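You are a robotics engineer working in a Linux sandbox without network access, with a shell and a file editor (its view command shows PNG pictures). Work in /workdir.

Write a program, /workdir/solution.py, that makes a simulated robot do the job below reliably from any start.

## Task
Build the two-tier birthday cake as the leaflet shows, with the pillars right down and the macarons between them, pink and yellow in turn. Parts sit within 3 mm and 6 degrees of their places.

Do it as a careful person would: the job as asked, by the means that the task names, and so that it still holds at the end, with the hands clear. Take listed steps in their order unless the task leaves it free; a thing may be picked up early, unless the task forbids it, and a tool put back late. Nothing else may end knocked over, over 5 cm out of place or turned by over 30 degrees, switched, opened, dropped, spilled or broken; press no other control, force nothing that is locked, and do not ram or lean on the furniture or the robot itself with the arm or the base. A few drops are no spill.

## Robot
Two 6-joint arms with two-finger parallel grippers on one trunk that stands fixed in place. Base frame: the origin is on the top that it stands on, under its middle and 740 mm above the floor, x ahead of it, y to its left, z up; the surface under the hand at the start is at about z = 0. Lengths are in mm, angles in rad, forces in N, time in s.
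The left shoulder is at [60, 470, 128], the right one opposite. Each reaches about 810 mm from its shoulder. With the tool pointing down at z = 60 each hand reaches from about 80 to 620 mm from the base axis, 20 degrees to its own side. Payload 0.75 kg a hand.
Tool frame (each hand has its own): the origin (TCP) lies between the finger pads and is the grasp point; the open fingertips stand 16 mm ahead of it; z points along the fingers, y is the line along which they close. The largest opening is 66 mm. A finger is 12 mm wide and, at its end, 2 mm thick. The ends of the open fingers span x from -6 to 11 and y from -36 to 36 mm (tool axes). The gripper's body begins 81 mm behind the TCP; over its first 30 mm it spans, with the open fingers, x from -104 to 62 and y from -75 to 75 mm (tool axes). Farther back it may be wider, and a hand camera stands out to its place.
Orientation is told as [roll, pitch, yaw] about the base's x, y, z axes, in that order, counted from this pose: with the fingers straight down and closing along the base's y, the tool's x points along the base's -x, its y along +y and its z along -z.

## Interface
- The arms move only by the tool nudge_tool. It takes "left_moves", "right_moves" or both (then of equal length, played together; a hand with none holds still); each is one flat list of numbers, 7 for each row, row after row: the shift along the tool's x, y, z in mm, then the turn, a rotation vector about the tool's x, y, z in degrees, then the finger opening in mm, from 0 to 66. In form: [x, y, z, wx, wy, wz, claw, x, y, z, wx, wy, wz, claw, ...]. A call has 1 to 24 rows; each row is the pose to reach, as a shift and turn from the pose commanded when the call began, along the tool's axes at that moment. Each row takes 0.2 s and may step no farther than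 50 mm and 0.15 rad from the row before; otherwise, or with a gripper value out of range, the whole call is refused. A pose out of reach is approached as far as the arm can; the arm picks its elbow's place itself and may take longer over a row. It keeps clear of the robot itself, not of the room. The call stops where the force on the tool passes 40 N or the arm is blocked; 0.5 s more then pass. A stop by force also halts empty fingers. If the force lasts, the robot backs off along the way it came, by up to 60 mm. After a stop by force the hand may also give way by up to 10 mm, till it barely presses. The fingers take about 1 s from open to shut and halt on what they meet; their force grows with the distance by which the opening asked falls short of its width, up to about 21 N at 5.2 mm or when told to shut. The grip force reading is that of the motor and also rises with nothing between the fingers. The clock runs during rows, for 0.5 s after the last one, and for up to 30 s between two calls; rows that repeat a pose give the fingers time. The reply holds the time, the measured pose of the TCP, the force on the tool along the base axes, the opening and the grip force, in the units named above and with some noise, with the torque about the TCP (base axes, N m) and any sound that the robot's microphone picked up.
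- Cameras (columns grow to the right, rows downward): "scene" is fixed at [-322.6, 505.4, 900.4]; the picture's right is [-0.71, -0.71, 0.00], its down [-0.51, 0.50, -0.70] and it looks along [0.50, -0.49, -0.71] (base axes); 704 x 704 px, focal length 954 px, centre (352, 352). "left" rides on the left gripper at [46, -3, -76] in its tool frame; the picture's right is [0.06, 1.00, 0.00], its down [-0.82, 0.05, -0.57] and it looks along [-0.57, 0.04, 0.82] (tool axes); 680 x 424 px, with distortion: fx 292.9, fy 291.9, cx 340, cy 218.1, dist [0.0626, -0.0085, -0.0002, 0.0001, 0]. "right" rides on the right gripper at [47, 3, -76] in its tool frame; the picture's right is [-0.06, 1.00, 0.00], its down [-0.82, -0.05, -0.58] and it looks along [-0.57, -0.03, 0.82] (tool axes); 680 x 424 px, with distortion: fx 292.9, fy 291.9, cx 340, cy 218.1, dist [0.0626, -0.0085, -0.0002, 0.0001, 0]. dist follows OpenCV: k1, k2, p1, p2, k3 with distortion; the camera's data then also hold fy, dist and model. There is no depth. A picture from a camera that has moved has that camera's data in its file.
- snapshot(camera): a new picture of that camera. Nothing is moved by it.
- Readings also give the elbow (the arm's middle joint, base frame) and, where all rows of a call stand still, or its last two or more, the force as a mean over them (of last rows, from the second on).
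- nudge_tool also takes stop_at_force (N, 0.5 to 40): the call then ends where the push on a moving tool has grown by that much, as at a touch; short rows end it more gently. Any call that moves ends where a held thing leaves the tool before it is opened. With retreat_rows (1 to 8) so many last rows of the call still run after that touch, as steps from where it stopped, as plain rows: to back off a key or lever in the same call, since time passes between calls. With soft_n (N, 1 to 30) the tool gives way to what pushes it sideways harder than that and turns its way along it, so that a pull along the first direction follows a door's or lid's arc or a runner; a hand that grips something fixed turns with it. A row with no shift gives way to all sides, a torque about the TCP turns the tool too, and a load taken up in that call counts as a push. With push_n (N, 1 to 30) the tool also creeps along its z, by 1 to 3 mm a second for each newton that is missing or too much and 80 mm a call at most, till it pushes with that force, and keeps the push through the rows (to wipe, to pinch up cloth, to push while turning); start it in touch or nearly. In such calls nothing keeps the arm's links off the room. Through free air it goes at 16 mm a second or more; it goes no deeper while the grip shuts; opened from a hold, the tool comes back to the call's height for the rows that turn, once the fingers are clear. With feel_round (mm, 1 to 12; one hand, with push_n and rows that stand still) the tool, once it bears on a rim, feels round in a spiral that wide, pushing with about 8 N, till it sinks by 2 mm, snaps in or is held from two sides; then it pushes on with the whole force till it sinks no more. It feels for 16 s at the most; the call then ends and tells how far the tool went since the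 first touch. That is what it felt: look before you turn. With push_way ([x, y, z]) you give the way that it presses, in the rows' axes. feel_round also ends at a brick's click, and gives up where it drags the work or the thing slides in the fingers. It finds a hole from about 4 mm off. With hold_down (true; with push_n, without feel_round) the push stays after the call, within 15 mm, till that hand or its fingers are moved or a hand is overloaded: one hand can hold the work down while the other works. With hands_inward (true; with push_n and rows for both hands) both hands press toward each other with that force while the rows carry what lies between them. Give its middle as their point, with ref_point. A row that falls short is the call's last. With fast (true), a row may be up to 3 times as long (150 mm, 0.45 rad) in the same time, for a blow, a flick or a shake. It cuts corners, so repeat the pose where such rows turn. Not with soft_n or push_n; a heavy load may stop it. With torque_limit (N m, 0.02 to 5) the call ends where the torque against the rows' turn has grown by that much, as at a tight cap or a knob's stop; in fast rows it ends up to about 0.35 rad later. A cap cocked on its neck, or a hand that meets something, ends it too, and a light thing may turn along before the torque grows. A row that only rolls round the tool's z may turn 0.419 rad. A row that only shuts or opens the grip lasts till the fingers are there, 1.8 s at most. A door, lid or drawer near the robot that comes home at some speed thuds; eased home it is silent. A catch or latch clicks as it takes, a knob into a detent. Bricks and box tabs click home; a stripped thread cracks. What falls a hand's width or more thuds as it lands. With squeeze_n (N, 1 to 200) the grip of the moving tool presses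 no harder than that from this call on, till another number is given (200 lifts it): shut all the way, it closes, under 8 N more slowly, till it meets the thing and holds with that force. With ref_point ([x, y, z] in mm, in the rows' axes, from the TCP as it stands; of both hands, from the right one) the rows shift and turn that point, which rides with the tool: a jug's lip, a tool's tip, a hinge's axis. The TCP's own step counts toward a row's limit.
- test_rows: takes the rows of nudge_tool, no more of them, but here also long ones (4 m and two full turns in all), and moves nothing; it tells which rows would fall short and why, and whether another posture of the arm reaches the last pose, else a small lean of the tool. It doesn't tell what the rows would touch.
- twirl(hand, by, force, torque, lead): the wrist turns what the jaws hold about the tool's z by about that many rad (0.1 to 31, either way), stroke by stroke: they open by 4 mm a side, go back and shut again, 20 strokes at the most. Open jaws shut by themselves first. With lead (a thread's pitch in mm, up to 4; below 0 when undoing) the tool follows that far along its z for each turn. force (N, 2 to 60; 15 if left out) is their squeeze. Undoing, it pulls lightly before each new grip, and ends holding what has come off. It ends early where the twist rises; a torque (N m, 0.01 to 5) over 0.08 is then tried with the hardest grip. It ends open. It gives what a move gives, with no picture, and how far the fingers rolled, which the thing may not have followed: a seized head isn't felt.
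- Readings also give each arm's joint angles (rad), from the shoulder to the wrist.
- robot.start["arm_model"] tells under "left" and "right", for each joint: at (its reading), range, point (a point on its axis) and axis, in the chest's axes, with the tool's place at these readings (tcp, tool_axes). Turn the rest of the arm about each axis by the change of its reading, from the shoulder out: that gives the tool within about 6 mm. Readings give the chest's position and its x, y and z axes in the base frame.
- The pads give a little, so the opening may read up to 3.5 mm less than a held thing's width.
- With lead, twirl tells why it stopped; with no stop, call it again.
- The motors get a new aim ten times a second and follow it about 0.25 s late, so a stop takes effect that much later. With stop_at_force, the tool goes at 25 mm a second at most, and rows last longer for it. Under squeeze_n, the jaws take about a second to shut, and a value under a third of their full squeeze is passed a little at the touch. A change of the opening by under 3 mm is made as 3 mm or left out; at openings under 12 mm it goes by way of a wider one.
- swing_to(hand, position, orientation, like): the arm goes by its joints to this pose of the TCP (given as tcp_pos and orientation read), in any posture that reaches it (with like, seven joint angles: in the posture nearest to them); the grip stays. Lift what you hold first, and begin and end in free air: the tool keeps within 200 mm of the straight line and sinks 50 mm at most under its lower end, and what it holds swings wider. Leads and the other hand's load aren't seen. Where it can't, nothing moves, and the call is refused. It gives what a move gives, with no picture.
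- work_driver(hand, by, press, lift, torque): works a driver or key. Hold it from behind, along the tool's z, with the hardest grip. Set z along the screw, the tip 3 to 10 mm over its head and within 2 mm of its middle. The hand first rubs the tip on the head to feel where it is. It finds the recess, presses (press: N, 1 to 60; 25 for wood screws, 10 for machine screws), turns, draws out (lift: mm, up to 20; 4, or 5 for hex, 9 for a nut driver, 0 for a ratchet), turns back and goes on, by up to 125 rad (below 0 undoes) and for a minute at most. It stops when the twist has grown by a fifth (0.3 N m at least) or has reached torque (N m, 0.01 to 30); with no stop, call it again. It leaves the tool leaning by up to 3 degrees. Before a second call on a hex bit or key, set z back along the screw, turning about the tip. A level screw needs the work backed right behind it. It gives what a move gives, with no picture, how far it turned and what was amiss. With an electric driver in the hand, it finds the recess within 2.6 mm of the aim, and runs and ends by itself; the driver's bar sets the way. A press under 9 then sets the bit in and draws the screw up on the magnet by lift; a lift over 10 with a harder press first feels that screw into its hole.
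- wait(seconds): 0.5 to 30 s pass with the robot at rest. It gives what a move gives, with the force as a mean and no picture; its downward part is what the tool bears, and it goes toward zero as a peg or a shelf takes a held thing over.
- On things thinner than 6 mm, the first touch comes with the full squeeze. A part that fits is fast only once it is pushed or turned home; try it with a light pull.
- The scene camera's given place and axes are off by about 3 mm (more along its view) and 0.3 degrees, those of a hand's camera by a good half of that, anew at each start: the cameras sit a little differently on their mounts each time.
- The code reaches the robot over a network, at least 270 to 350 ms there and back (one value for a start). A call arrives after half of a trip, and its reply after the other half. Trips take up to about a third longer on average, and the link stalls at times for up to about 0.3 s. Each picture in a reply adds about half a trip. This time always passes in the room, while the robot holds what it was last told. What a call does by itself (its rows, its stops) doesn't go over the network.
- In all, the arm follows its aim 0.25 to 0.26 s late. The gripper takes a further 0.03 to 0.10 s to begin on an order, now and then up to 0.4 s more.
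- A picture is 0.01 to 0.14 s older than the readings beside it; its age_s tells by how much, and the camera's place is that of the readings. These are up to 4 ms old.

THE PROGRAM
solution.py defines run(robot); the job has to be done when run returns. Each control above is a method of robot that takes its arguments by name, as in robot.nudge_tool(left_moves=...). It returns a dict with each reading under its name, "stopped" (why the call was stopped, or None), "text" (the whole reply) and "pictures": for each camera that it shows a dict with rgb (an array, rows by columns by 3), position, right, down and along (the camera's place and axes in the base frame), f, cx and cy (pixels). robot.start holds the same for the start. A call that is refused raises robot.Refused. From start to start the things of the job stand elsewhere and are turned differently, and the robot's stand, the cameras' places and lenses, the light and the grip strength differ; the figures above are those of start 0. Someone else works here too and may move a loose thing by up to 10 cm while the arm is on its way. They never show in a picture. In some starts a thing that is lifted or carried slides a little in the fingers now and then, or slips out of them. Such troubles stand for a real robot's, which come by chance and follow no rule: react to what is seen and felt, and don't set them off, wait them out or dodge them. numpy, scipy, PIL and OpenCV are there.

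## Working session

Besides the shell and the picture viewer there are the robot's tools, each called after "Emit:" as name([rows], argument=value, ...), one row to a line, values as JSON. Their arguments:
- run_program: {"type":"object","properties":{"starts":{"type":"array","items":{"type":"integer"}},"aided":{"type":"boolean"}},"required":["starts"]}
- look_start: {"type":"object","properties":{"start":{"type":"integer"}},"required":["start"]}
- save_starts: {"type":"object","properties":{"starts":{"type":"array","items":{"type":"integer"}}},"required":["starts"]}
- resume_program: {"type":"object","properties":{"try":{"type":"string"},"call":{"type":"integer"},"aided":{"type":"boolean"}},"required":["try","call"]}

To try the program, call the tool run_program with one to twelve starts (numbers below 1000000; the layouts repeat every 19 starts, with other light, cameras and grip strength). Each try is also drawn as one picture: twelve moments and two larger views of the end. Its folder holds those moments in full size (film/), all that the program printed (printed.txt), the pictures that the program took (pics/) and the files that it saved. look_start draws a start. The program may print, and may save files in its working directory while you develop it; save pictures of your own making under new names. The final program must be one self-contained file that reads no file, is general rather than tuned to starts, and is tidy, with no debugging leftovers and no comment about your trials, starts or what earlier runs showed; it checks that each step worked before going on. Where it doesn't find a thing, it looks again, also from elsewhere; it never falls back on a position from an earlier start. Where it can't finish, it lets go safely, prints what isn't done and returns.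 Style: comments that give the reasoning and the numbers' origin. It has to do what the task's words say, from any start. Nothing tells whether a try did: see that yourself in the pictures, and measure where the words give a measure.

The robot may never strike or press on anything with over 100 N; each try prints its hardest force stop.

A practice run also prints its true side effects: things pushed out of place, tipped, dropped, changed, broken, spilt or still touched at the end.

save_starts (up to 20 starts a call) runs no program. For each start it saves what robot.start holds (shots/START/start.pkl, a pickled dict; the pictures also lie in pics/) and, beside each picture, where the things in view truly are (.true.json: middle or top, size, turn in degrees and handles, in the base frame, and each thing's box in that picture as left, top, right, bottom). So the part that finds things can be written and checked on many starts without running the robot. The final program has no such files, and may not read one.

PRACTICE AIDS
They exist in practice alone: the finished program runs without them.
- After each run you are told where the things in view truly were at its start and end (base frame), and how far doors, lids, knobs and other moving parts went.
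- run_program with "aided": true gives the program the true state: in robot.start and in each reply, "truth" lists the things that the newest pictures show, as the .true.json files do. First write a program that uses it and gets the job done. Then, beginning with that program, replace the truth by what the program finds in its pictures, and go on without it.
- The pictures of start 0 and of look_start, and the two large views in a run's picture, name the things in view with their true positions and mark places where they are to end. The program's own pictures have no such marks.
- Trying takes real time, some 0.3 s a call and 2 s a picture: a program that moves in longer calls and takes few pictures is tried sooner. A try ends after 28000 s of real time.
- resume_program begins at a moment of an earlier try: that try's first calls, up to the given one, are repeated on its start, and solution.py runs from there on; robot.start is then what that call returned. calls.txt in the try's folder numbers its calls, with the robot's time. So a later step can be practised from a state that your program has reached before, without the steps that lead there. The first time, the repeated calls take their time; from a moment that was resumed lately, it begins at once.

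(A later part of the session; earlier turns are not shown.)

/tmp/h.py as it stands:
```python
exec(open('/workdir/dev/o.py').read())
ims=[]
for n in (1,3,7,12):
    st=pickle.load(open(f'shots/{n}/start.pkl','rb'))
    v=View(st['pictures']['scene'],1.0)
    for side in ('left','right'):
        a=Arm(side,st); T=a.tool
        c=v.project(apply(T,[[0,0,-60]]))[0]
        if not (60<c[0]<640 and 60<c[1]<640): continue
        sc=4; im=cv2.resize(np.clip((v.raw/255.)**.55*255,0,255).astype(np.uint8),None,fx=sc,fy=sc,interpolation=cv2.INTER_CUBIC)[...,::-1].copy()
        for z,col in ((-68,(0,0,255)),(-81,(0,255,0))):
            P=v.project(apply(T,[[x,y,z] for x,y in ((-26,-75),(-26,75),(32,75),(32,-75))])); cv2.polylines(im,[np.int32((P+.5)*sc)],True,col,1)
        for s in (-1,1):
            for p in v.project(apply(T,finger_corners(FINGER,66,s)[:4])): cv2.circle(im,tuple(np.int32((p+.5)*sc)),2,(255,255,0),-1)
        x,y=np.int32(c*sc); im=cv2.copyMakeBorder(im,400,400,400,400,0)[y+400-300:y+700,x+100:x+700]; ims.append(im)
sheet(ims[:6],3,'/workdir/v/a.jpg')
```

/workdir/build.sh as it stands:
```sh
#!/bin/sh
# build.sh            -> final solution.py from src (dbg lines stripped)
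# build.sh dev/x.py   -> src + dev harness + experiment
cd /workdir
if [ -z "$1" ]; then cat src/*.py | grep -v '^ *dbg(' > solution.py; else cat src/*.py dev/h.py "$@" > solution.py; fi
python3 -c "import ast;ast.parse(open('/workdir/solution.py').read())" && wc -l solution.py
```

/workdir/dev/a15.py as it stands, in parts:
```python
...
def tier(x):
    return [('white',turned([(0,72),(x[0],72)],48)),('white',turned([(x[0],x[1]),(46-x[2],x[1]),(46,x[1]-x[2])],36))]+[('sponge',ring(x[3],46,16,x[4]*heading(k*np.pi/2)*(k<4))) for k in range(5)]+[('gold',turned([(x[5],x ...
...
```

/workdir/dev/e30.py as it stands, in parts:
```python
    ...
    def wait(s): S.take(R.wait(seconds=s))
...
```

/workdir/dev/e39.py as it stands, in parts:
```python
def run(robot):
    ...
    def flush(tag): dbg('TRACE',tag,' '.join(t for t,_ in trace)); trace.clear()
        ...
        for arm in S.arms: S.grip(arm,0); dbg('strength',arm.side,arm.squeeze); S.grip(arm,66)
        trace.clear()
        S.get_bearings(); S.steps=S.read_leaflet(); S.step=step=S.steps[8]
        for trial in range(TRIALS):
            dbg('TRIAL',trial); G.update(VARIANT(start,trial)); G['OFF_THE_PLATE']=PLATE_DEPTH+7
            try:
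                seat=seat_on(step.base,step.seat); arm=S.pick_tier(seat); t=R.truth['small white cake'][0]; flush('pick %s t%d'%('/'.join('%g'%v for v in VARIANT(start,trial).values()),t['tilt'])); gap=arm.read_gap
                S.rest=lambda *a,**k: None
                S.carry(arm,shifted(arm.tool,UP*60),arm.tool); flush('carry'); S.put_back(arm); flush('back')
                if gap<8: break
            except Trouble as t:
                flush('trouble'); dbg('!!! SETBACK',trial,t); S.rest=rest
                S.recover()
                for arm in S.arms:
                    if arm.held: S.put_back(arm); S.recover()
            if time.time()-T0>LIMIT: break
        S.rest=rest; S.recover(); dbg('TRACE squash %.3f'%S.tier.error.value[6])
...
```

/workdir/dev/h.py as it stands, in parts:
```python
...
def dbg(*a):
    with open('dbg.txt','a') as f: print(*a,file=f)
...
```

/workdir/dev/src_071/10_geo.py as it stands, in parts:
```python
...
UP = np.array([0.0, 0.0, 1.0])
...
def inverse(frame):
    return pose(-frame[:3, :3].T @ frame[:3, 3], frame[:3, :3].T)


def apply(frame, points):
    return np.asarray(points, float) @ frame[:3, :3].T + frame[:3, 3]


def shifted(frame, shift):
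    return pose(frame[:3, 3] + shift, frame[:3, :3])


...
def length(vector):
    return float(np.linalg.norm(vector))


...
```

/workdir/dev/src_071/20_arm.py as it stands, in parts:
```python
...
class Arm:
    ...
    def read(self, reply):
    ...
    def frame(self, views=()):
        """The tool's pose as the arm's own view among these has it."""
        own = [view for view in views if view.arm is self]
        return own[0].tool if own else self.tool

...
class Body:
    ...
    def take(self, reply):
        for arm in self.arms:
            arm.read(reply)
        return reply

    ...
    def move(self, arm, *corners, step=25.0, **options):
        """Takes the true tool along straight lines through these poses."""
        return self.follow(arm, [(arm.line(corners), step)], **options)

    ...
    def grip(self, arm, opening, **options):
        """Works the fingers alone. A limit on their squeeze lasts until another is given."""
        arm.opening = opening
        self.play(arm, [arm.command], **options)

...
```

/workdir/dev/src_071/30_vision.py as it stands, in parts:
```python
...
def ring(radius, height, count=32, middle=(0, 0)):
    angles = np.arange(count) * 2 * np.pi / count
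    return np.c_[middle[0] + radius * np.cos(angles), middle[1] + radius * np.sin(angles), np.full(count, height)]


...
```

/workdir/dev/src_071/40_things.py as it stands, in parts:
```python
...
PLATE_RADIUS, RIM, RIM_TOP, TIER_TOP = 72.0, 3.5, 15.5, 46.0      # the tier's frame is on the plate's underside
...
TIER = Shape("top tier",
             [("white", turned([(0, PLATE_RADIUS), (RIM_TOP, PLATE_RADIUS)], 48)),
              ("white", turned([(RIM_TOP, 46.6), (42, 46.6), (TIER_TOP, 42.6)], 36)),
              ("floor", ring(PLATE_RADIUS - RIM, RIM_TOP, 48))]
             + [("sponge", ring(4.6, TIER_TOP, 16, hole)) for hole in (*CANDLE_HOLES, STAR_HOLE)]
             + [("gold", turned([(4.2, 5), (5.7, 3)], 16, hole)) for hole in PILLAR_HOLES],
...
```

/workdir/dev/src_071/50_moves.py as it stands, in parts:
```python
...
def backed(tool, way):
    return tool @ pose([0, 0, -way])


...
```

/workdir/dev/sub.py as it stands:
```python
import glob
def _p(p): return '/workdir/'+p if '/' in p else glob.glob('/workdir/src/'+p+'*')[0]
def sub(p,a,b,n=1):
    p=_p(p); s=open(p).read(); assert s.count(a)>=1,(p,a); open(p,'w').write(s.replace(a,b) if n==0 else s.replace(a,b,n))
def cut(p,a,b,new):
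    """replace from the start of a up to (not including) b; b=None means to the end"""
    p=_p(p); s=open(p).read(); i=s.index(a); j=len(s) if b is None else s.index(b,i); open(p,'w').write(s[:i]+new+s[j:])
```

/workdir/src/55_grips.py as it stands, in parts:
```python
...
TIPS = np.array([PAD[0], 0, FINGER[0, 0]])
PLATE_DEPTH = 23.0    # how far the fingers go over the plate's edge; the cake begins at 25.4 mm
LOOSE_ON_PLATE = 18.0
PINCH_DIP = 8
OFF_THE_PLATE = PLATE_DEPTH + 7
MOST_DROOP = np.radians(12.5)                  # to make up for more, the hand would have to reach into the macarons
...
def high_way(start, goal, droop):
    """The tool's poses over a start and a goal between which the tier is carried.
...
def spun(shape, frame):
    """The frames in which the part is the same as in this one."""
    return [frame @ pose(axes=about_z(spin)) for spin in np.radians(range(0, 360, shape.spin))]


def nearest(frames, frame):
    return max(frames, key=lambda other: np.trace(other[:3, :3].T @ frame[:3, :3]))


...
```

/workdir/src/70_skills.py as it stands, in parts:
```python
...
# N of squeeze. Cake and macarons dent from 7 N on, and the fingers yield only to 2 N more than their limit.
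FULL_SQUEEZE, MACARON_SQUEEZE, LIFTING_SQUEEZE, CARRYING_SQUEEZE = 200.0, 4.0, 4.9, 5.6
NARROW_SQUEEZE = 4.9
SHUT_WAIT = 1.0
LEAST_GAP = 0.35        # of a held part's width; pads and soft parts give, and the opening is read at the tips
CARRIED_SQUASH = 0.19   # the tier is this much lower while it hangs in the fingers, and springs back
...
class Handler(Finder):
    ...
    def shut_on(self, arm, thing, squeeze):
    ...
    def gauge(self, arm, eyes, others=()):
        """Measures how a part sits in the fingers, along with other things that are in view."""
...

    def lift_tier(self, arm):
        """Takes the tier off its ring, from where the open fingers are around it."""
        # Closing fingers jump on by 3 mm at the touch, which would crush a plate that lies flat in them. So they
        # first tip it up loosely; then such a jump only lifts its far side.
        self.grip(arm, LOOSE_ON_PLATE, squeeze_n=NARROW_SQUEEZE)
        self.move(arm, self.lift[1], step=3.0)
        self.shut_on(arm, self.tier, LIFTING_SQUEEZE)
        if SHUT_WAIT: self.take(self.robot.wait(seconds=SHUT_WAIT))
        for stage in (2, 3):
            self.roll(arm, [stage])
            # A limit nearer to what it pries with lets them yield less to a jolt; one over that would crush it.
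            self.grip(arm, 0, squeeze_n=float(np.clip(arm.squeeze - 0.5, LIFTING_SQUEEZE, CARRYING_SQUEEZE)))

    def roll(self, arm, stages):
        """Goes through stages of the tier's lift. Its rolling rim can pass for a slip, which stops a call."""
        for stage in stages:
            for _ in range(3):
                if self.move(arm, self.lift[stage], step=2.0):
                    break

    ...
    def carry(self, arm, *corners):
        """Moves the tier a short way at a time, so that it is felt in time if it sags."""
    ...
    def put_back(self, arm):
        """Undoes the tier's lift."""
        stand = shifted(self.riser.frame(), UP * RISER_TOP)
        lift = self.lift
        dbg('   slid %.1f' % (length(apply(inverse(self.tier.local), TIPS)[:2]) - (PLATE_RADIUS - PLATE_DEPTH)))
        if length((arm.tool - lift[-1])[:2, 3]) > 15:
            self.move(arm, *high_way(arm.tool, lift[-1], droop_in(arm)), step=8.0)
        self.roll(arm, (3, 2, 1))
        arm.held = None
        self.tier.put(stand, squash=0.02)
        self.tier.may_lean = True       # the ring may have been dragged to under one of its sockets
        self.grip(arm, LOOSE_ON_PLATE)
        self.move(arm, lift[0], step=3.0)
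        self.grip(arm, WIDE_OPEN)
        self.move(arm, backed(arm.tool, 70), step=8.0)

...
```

```bash
cd /workdir && for d in runs/071_*; do echo $d $(grep -h "held droop" $d/dbg.txt | awk '{printf "%s/%s ", $5,$7}') $(grep -h "seen droop" $d/dbg.txt | cut -c1-32); done; grep -v '^~~' runs/076_start113/dbg.txt | grep -n "droop\|slid\|slip\|TRIAL" | cut -c1-260; grep -v '^~~' runs/076_start118/dbg.txt | grep -n "droop\|slid\|slip\|TRIAL" | cut -c1-260
```

```text
runs/071_start107 11.2/6.9 11.2/7.4 11.6/6.3 11.6/6.0 11.6/6.5 11.6/6.2 11.6/6.1 seen droop 3.3 squash 0.194 T
runs/071_start108 11.3/7.5 11.3/7.5 11.3/7.5 11.3/7.5 11.3/7.4 11.4/7.5 11.4/8.1 seen droop 3.7 squash 0.190 T
runs/071_start109 12.2/7.3 12.2/7.6 12.2/7.7 12.2/7.5 12.2/7.4 12.2/7.2 12.2/7.6 seen droop 5.4 squash 0.178 T
runs/071_start110 11.8/7.3 12.6/7.2 12.6/7.3 12.6/7.3 12.6/7.2 12.6/7.4 12.6/7.2 seen droop 3.8 squash 0.176 T
runs/071_start111 12.8/6.7 12.8/6.9 12.8/6.8 12.8/6.9 12.8/6.6 12.8/6.6 12.8/7.1 seen droop 7.0 squash 0.177 T
runs/071_start112 5.9/6.2 5.9/5.9 5.9/6.7 5.9/5.8 5.9/6.5 5.9/6.3 5.9/6.1 5.9/6.1 seen droop 5.4 squash 0.376 T
runs/071_start113 13.3/6.4 13.3/6.7 13.3/6.0 13.3/6.3 13.3/6.7 13.3/5.9 13.3/6.4 seen droop 8.5 squash 0.167 T
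runs/071_start114 12.5/6.7 12.5/6.8 12.5/7.3 12.5/7.1 12.5/6.7 12.5/6.5 12.5/7.2 seen droop 7.2 squash 0.116 T
runs/071_start115 12.9/6.3 12.9/7.2 12.9/6.3 12.9/6.7 12.9/7.0 12.9/6.5 12.9/6.4 12.9/6.6 seen droop 7.3 squash 0.160 T
runs/071_start116 10.8/7.2 10.8/7.1 10.8/7.3 10.8/6.9 10.8/7.7 10.8/7.4 10.8/7.1 seen droop 0.9 squash 0.185 T
runs/071_start117 11.2/7.1 11.2/7.3 11.2/7.0 11.2/6.7 11.2/6.8 11.2/6.8 seen droop 2.0 squash 0.167 T
runs/071_start118 13.0/7.4 13.0/6.8 13.0/6.8 13.1/6.7 13.1/6.6 13.1/6.9 13.1/7.0 seen droop 8.0 squash 0.180 T
117:TRIAL 0
126:   held droop 9.5 gap 13.6 gf 6.7
130:      slip [-0.76  2.78  1.1 ] [ 0.02  0.35 -0.09] gap 13.6
131:   seen droop 9.7 squash 0.169 TRUE [257.0, -244.0, 94.0] tilt 9 yaw -93.0 est-true [ 7.1 -0.2  3.3]
134:   held droop 9.5 gap 13.6 gf 6.4
136:   held droop 16.0 gap 15.9 gf 7.6
139:   slid 3.0
185:TRIAL 1
194:   held droop 12.0 gap 14.5 gf 5.5
198:      slip [-1.96  5.71 -0.18] [-2.27 -0.52  0.03] gap 14.5
199:   seen droop 20.6 squash 0.193 TRUE [255.0, -236.0, 90.0] tilt 21 yaw -94.0 est-true [6.6 1.5 2.9]
202:   held droop 15.5 gap 15.7 gf 4.5
205:   slid 6.3
93:TRIAL 0
100:   held droop 8.9 gap 13.4 gf 7.2
104:      slip [0.18 1.89 0.77] [ 0.45  0.23 -0.45] gap 13.4
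105:   seen droop 8.6 squash 0.167 TRUE [367.0, -268.0, 96.0] tilt 8 yaw -71.0 est-true [-1.1  1.5  4.9]
108:   held droop 8.9 gap 13.4 gf 6.9
110:   held droop 11.7 gap 14.4 gf 7.9
112:   slid 2.0
115:TRIAL 1
122:   held droop 6.6 gap 12.6 gf 6.2
126:      slip [2.26 0.89 1.81] [0.35 0.19 0.88] gap 12.6
127:   seen droop 7.1 squash 0.190 TRUE [368.0, -263.0, 97.0] tilt 8 yaw -70.0 est-true [-0.9  0.7  5.8]
130:   held droop 6.6 gap 12.6 gf 7.2
132:   held droop 9.5 gap 13.6 gf 8.0
134:   slid 1.0
```

```bash
cd /workdir && grep -l "|L6\.\||L7\." runs/*/dbg.txt | head -20; grep -h "|L6\.\||L7\." runs/*/dbg.txt | sed -E 's/\b[0-9]+://g' | cut -c1-260 | head -30; grep -n "def move" -A48 src/20_arm* src/50_moves* | cut -d- -f3- | head -90
```

```text
runs/065_start100/dbg.txt
runs/065_start84/dbg.txt
runs/065_start85/dbg.txt
runs/065_start88/dbg.txt
runs/065_start90/dbg.txt
runs/065_start95/dbg.txt
TRACE pick |L200.0 18.0/0.0 18.0/0.0 18.1/1.1 18.1/0.1 |L6.2 14.5/10.1 12.0/3.9 11.1/3.3 11.2/4.7 12.2/8.0 12.2/7.2
TRACE carry |L6.2 12.2/6.9 12.2/7.1 12.2/7.4 12.2/7.7 12.2/7.3 12.2/7.6 12.2/7.4 12.2/6.7
TRACE back |L6.2 12.2/7.4 12.2/7.5 12.2/7.0 12.2/7.2 10.3/4.3 18.6/0.7 18.4/0.0
TRACE pick |L200.0 18.1/0.0 18.1/0.1 18.3/0.7 18.3/0.3 |L6.2 13.9/3.7 11.2/4.4 10.3/5.1 10.7/5.4 11.2/7.8 11.2/8.2
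TRACE carry |L6.2 11.2/7.7 11.2/7.6 11.2/8.4 11.4/8.2 11.4/8.2 11.4/7.9 11.4/7.4 11.4/7.8
TRACE back |L6.2 11.4/8.3 11.4/8.1 11.4/8.3 11.4/8.2 10.0/4.0 18.1/0.2 18.1/0.0
TRACE pick |L200.0 18.1/0.1 18.1/0.0 18.1/0.6 18.1/0.0 |L6.2 13.8/5.1 11.2/4.2 10.2/4.0 10.7/4.9 11.5/8.1 11.5/7.9
TRACE carry |L6.2 11.5/7.8 11.5/8.0 11.5/8.2 11.5/8.4 11.5/8.3 11.5/8.0 11.5/7.6 11.5/7.7
TRACE back |L6.2 11.5/7.6 11.5/8.3 11.5/8.5 11.5/8.3 10.2/3.3 18.3/0.6 18.4/0.7
TRACE pick |L200.0 17.7/0.1 17.7/0.1 17.7/0.2 17.7/0.7 |L6.2 14.8/4.2 11.9/4.4 11.3/4.3 11.3/4.9 12.2/8.2 12.2/8.0
TRACE carry |L6.2 12.2/8.0 12.2/8.2 12.2/7.9 12.2/8.1 12.2/7.8 12.2/7.4 12.2/7.9 12.2/7.8
TRACE back |L6.2 12.2/7.6 12.2/8.1 12.2/8.1 10.4/4.8 18.6/0.5 18.6/0.7
TRACE pick |L200.0 17.7/0.1 17.7/0.1 17.7/0.6 17.7/0.5 |L6.2 14.2/4.6 11.6/4.0 10.7/4.2 11.0/5.0 11.9/8.2 11.9/8.1
TRACE carry |L6.2 11.9/8.0 11.9/8.3 11.9/8.2 11.9/7.8 11.9/7.9 11.9/8.3 11.9/8.0 11.9/8.1
TRACE back |L6.2 11.9/8.6 11.9/7.8 11.9/8.1 10.7/3.7 17.7/0.6 17.7/0.1
TRACE pick |L200.0 17.7/0.2 17.7/0.0 17.7/0.7 17.7/0.5 |L6.2 14.5/11.6 11.3/5.3 10.4/4.4 10.7/6.3 11.3/8.1 11.3/8.4
TRACE carry |L6.2 11.3/8.4 11.6/8.7 11.6/8.7 11.6/8.5 11.6/8.5 11.6/9.0 11.6/8.9
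TRACE back |L6.2 11.6/9.1 11.6/8.7 11.6/8.7 10.1/4.4 18.3/0.5 18.3/0.8
TRACE pick |L200.0 17.9/0.0 17.9/0.0 18.3/0.8 18.3/0.2 |L6.2 14.4/4.2 11.3/5.9 10.9/4.9 10.9/5.6 12.1/8.1 12.1/7.9
TRACE carry |L6.2 12.1/7.6 12.1/7.8 12.1/8.2 12.1/7.9 12.1/8.3 12.1/8.0 12.1/8.1
TRACE back |L6.2 12.1/8.1 12.1/7.9 12.1/8.4 12.1/7.9 10.1/5.2 18.3/0.0 18.3/0.1
TRACE pick |L200.0 18.3/0.0 18.3/0.0 18.3/1.0 18.7/0.7 |L6.2 14.0/4.0 10.5/5.7 10.1/4.5 10.5/5.7 11.3/8.3 11.3/8.0
TRACE carry |L6.2 11.3/8.0 11.3/8.4 11.3/8.8 11.3/8.5 11.3/8.6 11.3/8.3 11.3/8.7 11.3/8.1
TRACE back |L6.2 11.3/8.2 11.3/8.6 11.3/8.0 11.3/8.3 10.1/4.7 18.3/0.4 18.3/0.6
TRACE pick |L200.0 17.6/0.1 17.6/0.1 17.9/0.3 17.9/0.3 |L6.2 14.0/4.4 10.1/5.9 9.8/5.0 9.8/5.6 12.5/6.2 13.3/6.5
TRACE trouble |L6.2 13.3/6.4 13.7/6.8 13.7/6.1 13.7/6.4 15.2/8.1
TRACE pick |L200.0 17.7/0.1 17.7/0.0 17.7/0.9 17.7/0.6 |L6.2 15.0/4.0 11.8/4.4 10.6/4.5 11.0/5.3 11.8/7.7 11.8/6.8
TRACE carry |L6.2 11.8/7.5 11.8/8.0 11.8/7.5 11.8/8.1 11.8/8.2 11.8/7.6 11.8/8.0
TRACE back |L6.2 11.8/7.1 11.8/7.5 11.8/7.5 11.8/7.8 9.9/5.1 18.1/0.1 17.9/0.1
TRACE pick |L200.0 18.1/0.0 18.1/0.2 18.2/0.2 18.2/0.2 |L6.2 14.1/4.2 11.2/4.7 10.3/5.4 10.6/6.2 11.2/7.9 11.2/7.8
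src/20_arm.py:296:    def move(self, arm, *corners, step=25.0, **options):
        """Takes the true tool along straight lines through these poses."""
        return self.follow(arm, [(arm.line(corners), step)], **options)

    def settle(self, arm, goal, point=(0, 0, 0), sideways=0.8, upright=2.0, tries=5):
        """Corrects until a point of the tool is this near to its place. Returns what is left."""
        for attempt in range(tries + 1):
            miss = apply(goal, point) - apply(arm.tool, point)
            if attempt == tries or (length(miss[:2]) <= sideways and abs(miss[2]) <= upright):
                return miss
            self.move(arm, goal, step=12.0)

    def grip(self, arm, opening, **options):
        """Works the fingers alone. A limit on their squeeze lasts until another is given."""
        arm.opening = opening
        self.play(arm, [arm.command], **options)

    def look(self, arm, worker=None):
        """A view with the robot masked out. To the working hand, its work is nearer than the other arm."""
        picture = self.robot.snapshot(camera=arm.side)["pictures"][arm.side]
        arm.note_mount(picture)
        view = View(picture, arm)
        for body in arm_bodies(arm, True) + ([] if arm is worker else arm_bodies(self.other(arm), False)):
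            view.cover(body)
        return view
```

```bash
cd /workdir && sed -n 195,298p src/20_arm*; cat src/80_job*
```

```text
        legs = np.maximum([span(a, b) for a, b in zip(tools, tools[1:])], 180 * np.abs(np.diff(fine, axis=0)).max(1))
        marks = np.r_[0, np.cumsum(legs + 1e-6)]
        count = int(np.ceil(marks[-1] / step))
        speeds = np.r_[0.5, np.ones(count - 1), 0.6, 0.25] if count > 1 else np.ones(1 + (marks[-1] > 5))
        ways = np.cumsum(speeds) / speeds.sum() * marks[-1]
        return np.transpose([np.interp(ways, marks, column) for column in fine.T])

    def lead(self, angles, way):
        """How far the command has to be ahead of these angles for a joint that moves this way."""
        learned = np.where(way > 0, self.learned[1], np.where(way < 0, self.learned[0], self.learned.mean(0)))
        return FRICTION * way - SAG * self.load(angles) + learned

    def commands(self, postures):
        """The joint commands under which the arm goes through these postures."""
        aim, way = self.angles.copy(), self.way.copy()
        # A joint that goes on the same way keeps the lead that it has now: if it stuck short of
        # its last aim, it is thereby pushed harder.
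        rest = np.clip(self.command - aim - self.lead(aim, way),
                       -0.6 * FRICTION - 0.004 * (way < 0), 0.6 * FRICTION + 0.004 * (way >= 0))
        result = []
        for wanted in postures:
            step = wanted - aim
            moves = np.abs(step) > DEAD_BAND
            rest = np.where(moves & (np.sign(step) != way), 0.0, rest * np.exp(-np.abs(step) / 0.2))
            way, aim = np.where(moves, np.sign(step), way), np.where(moves, wanted, aim)
            result.append(aim + self.lead(aim, way) + rest)
        return result, way

    def learn(self, before):
        """After a free move: note how much lead the joints that did move have turned out to need."""
        miss = self.command - self.angles - self.lead(self.angles, self.way)
        for j in np.flatnonzero(np.abs(self.angles - before) > 0.006):
            self.learned[int(self.way[j] > 0), j] += 0.3 * np.clip(miss[j], -FRICTION[j], FRICTION[j])


def given_pose(picture):
    return pose(picture["position"], squared_up(np.transpose([picture["right"], picture["down"], picture["along"]])))


def span(start, end):
    """The way between two poses in mm; a turn counts as the arc of a point 280 mm out."""
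    return max(length(end[:3, 3] - start[:3, 3]), 280 * length(turn_of(inverse(start) @ end)))


class Body:
    """Both arms: turns true poses into rows, and pictures into views."""

    def __init__(self, robot):
        self.robot = robot
        self.left, self.right = self.arms = Arm("left", robot.start), Arm("right", robot.start)

    def other(self, arm):
        return self.right if arm is self.left else self.left

    def take(self, reply):
        for arm in self.arms:
            arm.read(reply)
        return reply

    def anchor(self, arm):
        """Rows count from the commanded pose, which no reading tells; a swing to the spot sets it."""
        arm.way = np.zeros(6)
        arm.command = arm.angles + arm.lead(arm.angles, arm.way)
        goal = arm.chain(arm.command)[0]
        orientation = Rotation.from_matrix(goal[:3, :3] @ FINGERS_DOWN).as_euler("xyz")
        try:
            self.take(self.robot.swing_to(hand=arm.side, position=goal[:3, 3].tolist(), orientation=orientation.tolist(),
                                          like=np.insert(arm.angles, 2, 0.0).tolist()))
        except self.robot.Refused:
            # It refuses in touch with things. After a stop there, the robot counts from the measured pose.
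            arm.command = arm.angles.copy()

    def play(self, arm, commands, **options):
        """Sends an arm's joint commands as rows. Returns whether they ran to the end."""
        rows = [arm.command]
        for command in commands:
            # A row may step 50 mm and 0.15 rad at most.
            jump = inverse(arm.chain(rows[-1])[0]) @ arm.chain(command)[0]
            parts = int(max(length(jump[:3, 3]) / 46, length(turn_of(jump)) / 0.138)) + 1
            rows += list(np.linspace(rows[-1], command, parts + 1)[1:])
        for batch in np.array_split(rows[1:], -(-len(rows[1:]) // 24)):
            shifts = [inverse(arm.chain(arm.command)[0]) @ arm.chain(row)[0] for row in batch]
            moves = [float(v) for shift in shifts for v in (*shift[:3, 3], *np.degrees(turn_of(shift)), arm.opening)]
            reply = self.take(self.robot.nudge_tool(**{arm.side + "_moves": moves}, **options))
            arm.command = batch[-1]
            sagged = arm.chain(arm.command - arm.lead(arm.angles, np.zeros(6)))[0]
            if reply["stopped"] or "out of reach" in reply["text"] or span(arm.read_pose, sagged) > ASTRAY:
                dbg('   STOPPED', reply['stopped'], self.robot.n)
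                self.anchor(arm)
                return False
        return True

    def follow(self, arm, legs, **options):
        """Takes an arm along legs of (postures, mm a row). Returns whether it ran to the end."""
        before = arm.angles
        plan, arm.way = arm.commands(np.vstack([arm.paced(*leg) for leg in legs]))
        if not self.play(arm, plan, **options):
            return False
        arm.learn(before)
        return True

    def move(self, arm, *corners, step=25.0, **options):
        """Takes the true tool along straight lines through these poses."""
        return self.follow(arm, [(arm.line(corners), step)], **options)
# ------------------------------------------------------------------------------------------------
# The job
# ------------------------------------------------------------------------------------------------

SETBACKS = 14
STOPOVER = 5.0        # mm of clearance that it is worth to set a part down twice
# A part may be 3 mm and 6 degrees off. At first only two thirds of that is let pass, since the
# measuring errs too; a part that has been set more than once has to pass with more.
LEEWAYS = (0.66, 0.66, 0.8, 0.9, 1.0)


class Step:
    """One part of the leaflet's steps: what goes where on which cake."""

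    def __init__(self, shape, base, place, spin=0.0):
        self.shape, self.base, self.seat = shape, base, pose(place - UP * shape.spike, about_z(spin))
        self.part, self.tries = None, 0

    @property
    def done(self):
        if self.part is None or self.part.holder is not self.base:
            return False
        sideways, rise, angle = mismatch(self.part, self.part.frame(), seat_on(self.base, self.seat))
        leeway = LEEWAYS[min(self.tries, len(LEEWAYS) - 1)]
        # A part in a hole, or on the pillars, can only be right or far off; a macaron can lie anywhere.
        if self.shape.spike:
            return max(sideways, rise) < 5 and angle < 6 * max(leeway, self.shape is not STAR)
        return sideways < 3 * leeway and rise < 5 and angle < 6


class Builder(Handler):
    def __init__(self, robot):
        super().__init__(robot)
        self.steps, self.step = [], None
        self.setbacks = []       # the step at which each of them came

    def read_leaflet(self):
        """Pillars, macarons, top tier, star, candles. Of like parts the far ones go first, while the way is free."""
        def far_first(places, arm):
            return sorted(places, key=lambda place: -length(apply(self.cake.frame(), place) - arm.shoulder))

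        steps = [Step(PILLAR, self.cake, hole) for hole in far_first(PILLAR_HOLES, self.left)]
        for place in far_first(ring(MACARON_RING, CAKE_TOP, 4), self.right):
            steps.append(Step(MACARONS["pink" if abs(place[1]) > 1 else "yellow"], self.cake, place))
        steps.append(Step(TIER, self.cake, UP * (CAKE_TOP - PILLAR.spike + PILLAR.long + TIER.spike)))
        steps.append(Step(STAR, self.tier, STAR_HOLE, np.pi / 2))
        return steps + [Step(CANDLE, self.tier, CANDLE_HOLES[k]) for k in (0, 3, 1, 2)]

    def next_step(self):
        """The first that is not done. What is under the top tier is out of reach once that is on."""
        if any(arm.held for arm in self.arms):
            return self.step
        steps = [step for step in self.steps if step.base is self.tier or self.tier.holder is not self.cake]
        return next((step for step in steps if not step.done and step.tries <= len(LEEWAYS)), None)

    def stopovers(self, step):
        """Where a part can wait for another grip: the star turned in its hole, other parts in a free seat."""
        if step.shape is STAR:
            return [step.seat @ pose(axes=about_z(spin)) for spin in np.radians([90, 60, 120, 30, 150])]
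        return [other.seat for other in self.steps if other.shape is step.shape and other is not step and not other.done]

    def plan(self, step):
        """The part, the arm, the tool's pose and the seat to go to: its own, or a stopover if that is much easier."""
        placed = [other.part for other in self.steps if other.done]
        parts = [thing for thing in self.things if thing.shape is step.shape and thing not in placed]
        if not parts or step.base not in self.things:
            raise Trouble(f"a {step.shape.name} or its place is not to be seen")
        # A part that is on the cake but not in its place would be in the way.
        parts = [part for part in parts if part.holder is step.base] or parts
        score, choice = self.choose_pick(parts, seat_on(step.base, step.seat))
        found = (score, choice and (*choice, step.seat))
        for seat in self.stopovers(step):
            if found[0] < ENOUGH_GAP - 2 - STOPOVER:
                waiting = Thing(step.shape, seat_on(step.base, seat), step.base)
                onward = self.choose_pick([waiting], seat_on(step.base, step.seat), found[0] + STOPOVER, parts)[0]
                score, choice = self.choose_pick(parts, waiting.frame(), found[0] + STOPOVER) if onward > NONE[0] else NONE
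                found = best([found, (min(score, onward) - STOPOVER, choice and (*choice, seat))])
        if found[1] is None:
            raise Trouble(f"neither hand can bring a {step.shape.name} to its place")
        dbg('   choice %.1f' % found[0], 'STOPOVER' * (found[1][3] is not step.seat))
        return found[1]

    def do(self, step):
        arm, seat = next((arm for arm in self.arms if arm.held), None), step.seat
        if arm is None and step.shape is TIER:
            arm = self.pick_tier(seat_on(step.base, seat))
        elif arm is None:
            thing, arm, tool, seat = self.plan(step)
            dbg('PICK', thing.shape.name, arm.side, gname(inverse(thing.frame()) @ tool), 'call', self.robot.n, self.robot.t)
            self.pick(arm, thing, tool)
        if step.shape is not TIER:
            seats = (seat for seat in [seat, step.seat] + self.stopovers(step)
                     if best_setting(arm, self.room(), step.shape, seat_on(step.base, seat), inverse(arm.held.local)) is not NONE)
            seat = next(seats, None)
        if seat is None:
            self.lay_aside(arm)
            raise Trouble(f"the {step.shape.name} cannot be set down as it is held")
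        for other in self.steps:
            other.part = arm.held if other is step else None if other.part is arm.held else other.part
        self.set_down(arm, step.base, seat)
        step.tries += 1
        self.left.shunned, self.right.shunned = [], []

    def inspect(self, base):
        parts = [step.part for step in self.steps if step.base is base]
        top = base.place + UP * (CAKE_TOP + 60 if base is self.cake else TIER_TOP + 100)
        self.check_seats(self.circle(top, ((-0.8, 0.6), (0.8, 0.6)), (190, 240, 290)), base, [part for part in parts if part])

    def work(self):
        """Does the steps in their order, with a look at all that is done before the top tier and at the end."""
        inspected = False
        while True:
            self.step = step = self.next_step()
            dbg('=== STEP', step and self.steps.index(step), 'call', self.robot.n, 't', self.robot.t, keep(self))
            if not inspected and (step is None or step.shape is TIER and self.tier.holder is None):
                self.inspect(self.tier if step is None else self.cake)
                inspected = True
            elif step is None:
                return
            else:
                self.do(step)
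                inspected = False

    def recover(self):
        """After a setback: feels what the hands still hold, and looks at everything anew."""
        self.take(self.robot.wait(seconds=0.5))
        for arm in self.arms:
            if arm.held and not self.holds(arm, arm.held.shape):
                self.things.remove(arm.held)
                arm.held.put(NOWHERE)
                arm.held = None
        for arm in self.arms:
            if arm.held and (self.setbacks.count(self.step) > 2 or droop_in(arm) > MOST_DROOP):
                self.lay_aside(arm)
            if not arm.held:
                self.rest(arm)
                arm.opening = WIDE_OPEN
        self.take_stock(self.survey())

    def build(self):
        while len(self.setbacks) < SETBACKS:
            try:
                if self.steps:
                    self.recover()
                else:
                    for arm in self.arms:
                        self.anchor(arm)
                    for arm in self.arms:
                        self.rest(arm)
                    self.get_bearings()
                    self.steps = self.read_leaflet()
                return self.work()
            except (Trouble, self.robot.Refused) as trouble:
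                print(f"Setback: {trouble}")
                dbg('!!! SETBACK', trouble, 'call', self.robot.n, 't', self.robot.t)
                self.setbacks.append(self.step)
                for arm in self.arms:
                    arm.shunned.append(arm.tool)

    def leave(self):
        """Lets go of what is still held, takes the hands away and tells what is not done."""
        for arm in self.arms:
            try:
                if arm.held:
                    self.lay_aside(arm)
                self.rest(arm)
            except (Trouble, self.robot.Refused) as trouble:
                print(f"The {arm.side} hand is not clear: {trouble}")
        undone = [step.shape.name for step in self.steps if not step.done] if self.steps else ["everything"]
        print("Not done: " + ", ".join(undone) if undone else "The cake is built.")


def run(robot):
    builder = Builder(robot)
    builder.build()
    builder.leave()
```

```bash
cd /workdir && for s in 113 95 96; do grep -h "around\|slid\|PICK" runs/075_start$s/dbg.txt | cut -c1-120; echo; done; for s in 100 85 95 84; do grep -h "around\|slid\|PICK" runs/076_start$s/dbg.txt | cut -c1-120; echo; done
```

```text
PICK tier right 0.7653480805869028 101.8405502363108 0.9999999999999999 call 57 125.9
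   around [ 0.24 -0.19 -0.86] TRUE [257.0, -250.0, 69.0] tilt 0 yaw -93.0 est-true [ 7.5 -1.3  4. ]
   slid 2.1
PICK tier right 0.7653480805869028 101.8405502363108 0.9999999999999999 call 84 222.0
   around [ 0.31 -0.8   0.47] TRUE [258.0, -249.0, 69.0] tilt 0 yaw -92.0 est-true [ 7.5 -1.9  3.3]
   slid 1.4
PICK tier right 0.7653480805869028 101.8405502363108 0.9999999999999999 call 110 275.7
   around [-0.36 -0.13  0.18] TRUE [258.0, -249.0, 69.0] tilt 0 yaw -92.0 est-true [ 7.8 -1.9  3.4]
   slid 3.2
PICK tier right 0.7653480805869028 101.8405502363108 0.9999999999999999 call 135 327.4
   around [-0.3  -0.34  0.46] TRUE [259.0, -258.0, 69.0] tilt 0 yaw -93.0 est-true [ 8.2 -1.7  3.5]
   slid 1.4
PICK tier right 0.7653480805869028 101.8405502363108 0.9999999999999999 call 161 380.1
   around [ 0.31  0.47 -0.32] TRUE [262.0, -253.0, 69.0] tilt 0 yaw -94.0 est-true [ 7.3 -1.6  3.5]
   slid 1.6

PICK tier right 1.97738902974752 -1.2479524342873276 -1.0 call 55 119.1
   around [ 0.08 -0.01 -0.25] TRUE [299.0, -274.0, 69.0] tilt 0 yaw -106.0 est-true [-2.3 -2.7  4. ]
   slid 2.3
PICK tier right 1.97738902974752 -1.2479524342873276 -1.0 call 80 201.4
   around [-0.58 -0.56  0.66] TRUE [299.0, -271.0, 69.0] tilt 0 yaw -108.0 est-true [-2.5 -4.2  3.7]
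   slid 1.1
PICK tier right 1.97738902974752 -1.2479524342873276 -1.0 call 105 253.0
   around [ 0.2   0.62 -0.49] TRUE [300.0, -270.0, 69.0] tilt 0 yaw -108.0 est-true [-2.3 -4.2  3.7]
   slid 1.7
PICK tier right 1.97738902974752 -1.2479524342873276 -1.0 call 131 306.2
   around [ 0.14 -0.25 -0.02] TRUE [301.0, -269.0, 69.0] tilt 0 yaw -107.0 est-true [-2.3 -3.8  3.5]
   slid 1.2
PICK tier right 1.97738902974752 -1.2479524342873276 -1.0 call 156 358.5

PICK tier right 7.152838663065548 78.3643472877124 1.0 call 55 116.3
   around [-0.17 -0.27  0.63] TRUE [356.0, -193.0, 69.0] tilt 0 yaw -102.0 est-true [5.5 7.2 4. ]
   slid 2.7
PICK tier right 7.152838663065548 78.3643472877124 1.0 call 81 200.9
   around [-0.47  0.23 -0.24] TRUE [357.0, -193.0, 69.0] tilt 0 yaw -105.0 est-true [5.8 6.9 3.5]
   slid 2.6
PICK tier right 7.152838663065548 78.3643472877124 1.0 call 106 251.2
   around [-0.17  0.55  0.31] TRUE [358.0, -192.0, 69.0] tilt 0 yaw -105.0 est-true [5.1 6.3 3.3]
   slid 1.7
PICK tier right 7.152838663065548 78.3643472877124 1.0 call 132 299.2
PICK tier right 9.02992099885161 75.58532850977214 1.0 call 163 366.2
   around [-0.7   0.4   1.15] TRUE [357.0, -184.0, 72.0] tilt 6 yaw -105.0 est-true [4.7 7.4 4.6]
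   slid 4.3

PICK tier right 0.7832505907523197 86.4034507755358 1.0000000000000002 call 55 118.2
   around [-0.74 -0.54 -0.37] TRUE [277.0, -246.0, 69.0] tilt 0 yaw -93.0 est-true [-2.9  0.1  4. ]
   slid 2.5
PICK tier right 0.7832505907523197 86.4034507755358 1.0000000000000002 call 85 211.2
   around [ 0.25  0.86 -0.29] TRUE [279.0, -242.0, 69.0] tilt 0 yaw -96.0 est-true [-2.6 -0.9  2.6]
   slid 2.8

PICK tier right -0.5338517639283411 68.23597463780621 1.0 call 55 115.9
   around [ 0.21 -0.13 -0.09] TRUE [387.0, -197.0, 69.0] tilt 0 yaw -127.0 est-true [ 1.9 -0.9  4. ]
   slid 3.3
PICK tier right -0.5338517639283411 68.23597463780621 1.0 call 84 205.9
   around [-0.15 -0.29  0.79] TRUE [389.0, -194.0, 69.0] tilt 0 yaw -128.0 est-true [ 2.8 -1.4  3.1]
   slid 2.3

PICK tier right 2.2674561357163805 -1.2058725627583866 -1.0 call 55 123.6
   around [-0.14  0.91  0.4 ] TRUE [299.0, -274.0, 69.0] tilt 0 yaw -106.0 est-true [-1.6 -2.4  4. ]
   slid 1.5
PICK tier right 2.2674561357163805 -1.2058725627583866 -1.0 call 84 212.5
   around [-0.5   0.78 -1.24] TRUE [300.0, -271.0, 69.0] tilt 0 yaw -105.0 est-true [-1.5 -3.9  3.9]
   slid 2.0

PICK tier right 6.068949478968122 82.44245705919005 1.0000000000000002 call 55 120.1
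   around [ 0.22  0.4  -0.14] TRUE [329.0, -261.0, 69.0] tilt 0 yaw -113.0 est-true [3.8 1.3 4. ]
   slid 2.4
PICK tier right 6.068949478968122 82.44245705919005 1.0000000000000002 call 84 205.7
   around [ 0.06  0.32 -0.52] TRUE [330.0, -258.0, 69.0] tilt 0 yaw -113.0 est-true [3.8 0.5 4.1]
   slid 2.1
```

```bash
cd /workdir && python3 - <<'EOF'
exec(open('/workdir/dev/sub.py').read())
cut('70_','''    def lift_tier(self, arm):''','''    def roll(self, arm, stages):''','''    def lift_tier(self, arm):
        """Takes the tier off its ring, from where the open fingers are around it."""
        # Closing fingers may jump on by 3 mm at the touch, which would crush a plate that lies flat in them. So they
        # first tip it up loosely; then such a jump only lifts its far side.
        self.grip(arm, LOOSE_ON_PLATE, squeeze_n=LIFTING_SQUEEZE)
        self.move(arm, self.lift[1], step=3.0)
        self.shut_on(arm, self.tier, LIFTING_SQUEEZE)
        self.take(self.robot.wait(seconds=1.0))
        self.roll(arm, [2])
        # Now it pries at them with about 6.3 N. Under a limit near to that they neither close in nor yield to a jolt.
        self.grip(arm, 0, squeeze_n=CARRYING_SQUEEZE)
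        self.roll(arm, [3])

''')
sub('70_','''NARROW_SQUEEZE = 4.9
SHUT_WAIT = 1.0
''','')
sub('70_','200.0, 4.0, 4.9, 5.6','200.0, 4.0, 5.2, 6.2')
sub('70_','''        lift = self.lift
        dbg('   slid %.1f' % (length(apply(inverse(self.tier.local), TIPS)[:2]) - (PLATE_RADIUS - PLATE_DEPTH)))
''','''        # It has slid a little in the fingers, and has to come down with all its sockets outside the ring.
        slid = length(apply(inverse(self.tier.local), TIPS)[:2]) - (PLATE_RADIUS - PLATE_DEPTH)
        lift = self.lift = [backed(tool, slid) for tool in self.lift]
        dbg('   slid %.1f' % slid)
''')
sub('55_','''PINCH_DIP = 8
''','')
sub('55_','PINCH_DIP','8')
s=open('dev/e39.py').read()
s=s.replace("S.carry(arm,shifted(arm.tool,UP*60),arm.tool); flush('carry')","S.carry(arm,*high_way(arm.tool,goal:=shifted(nearest(spun(TIER,seat),S.tier.frame()),UP*22)@inverse(S.tier.local),S.droop)); S.carry(arm,goal); S.move(arm,shifted(goal,-UP*10),step=6.); S.move(arm,shifted(goal,-UP*20),step=4.); S.gauge(arm,[arm]); dbg('TRACE tilt',R.truth['small white cake'][0]['tilt']); flush('carried')")
open('dev/e40.py','w').write(s)
EOF
cat > dev/arg.txt <<'EOF'
G['TRIALS']=2; G['LIMIT']=700
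G['VARIANT']=lambda start,trial: dict(PLATE_DEPTH=(23,24)[(start+trial)%2])
EOF
./build.sh dev/e40.py
```

```text
2340 solution.py
```

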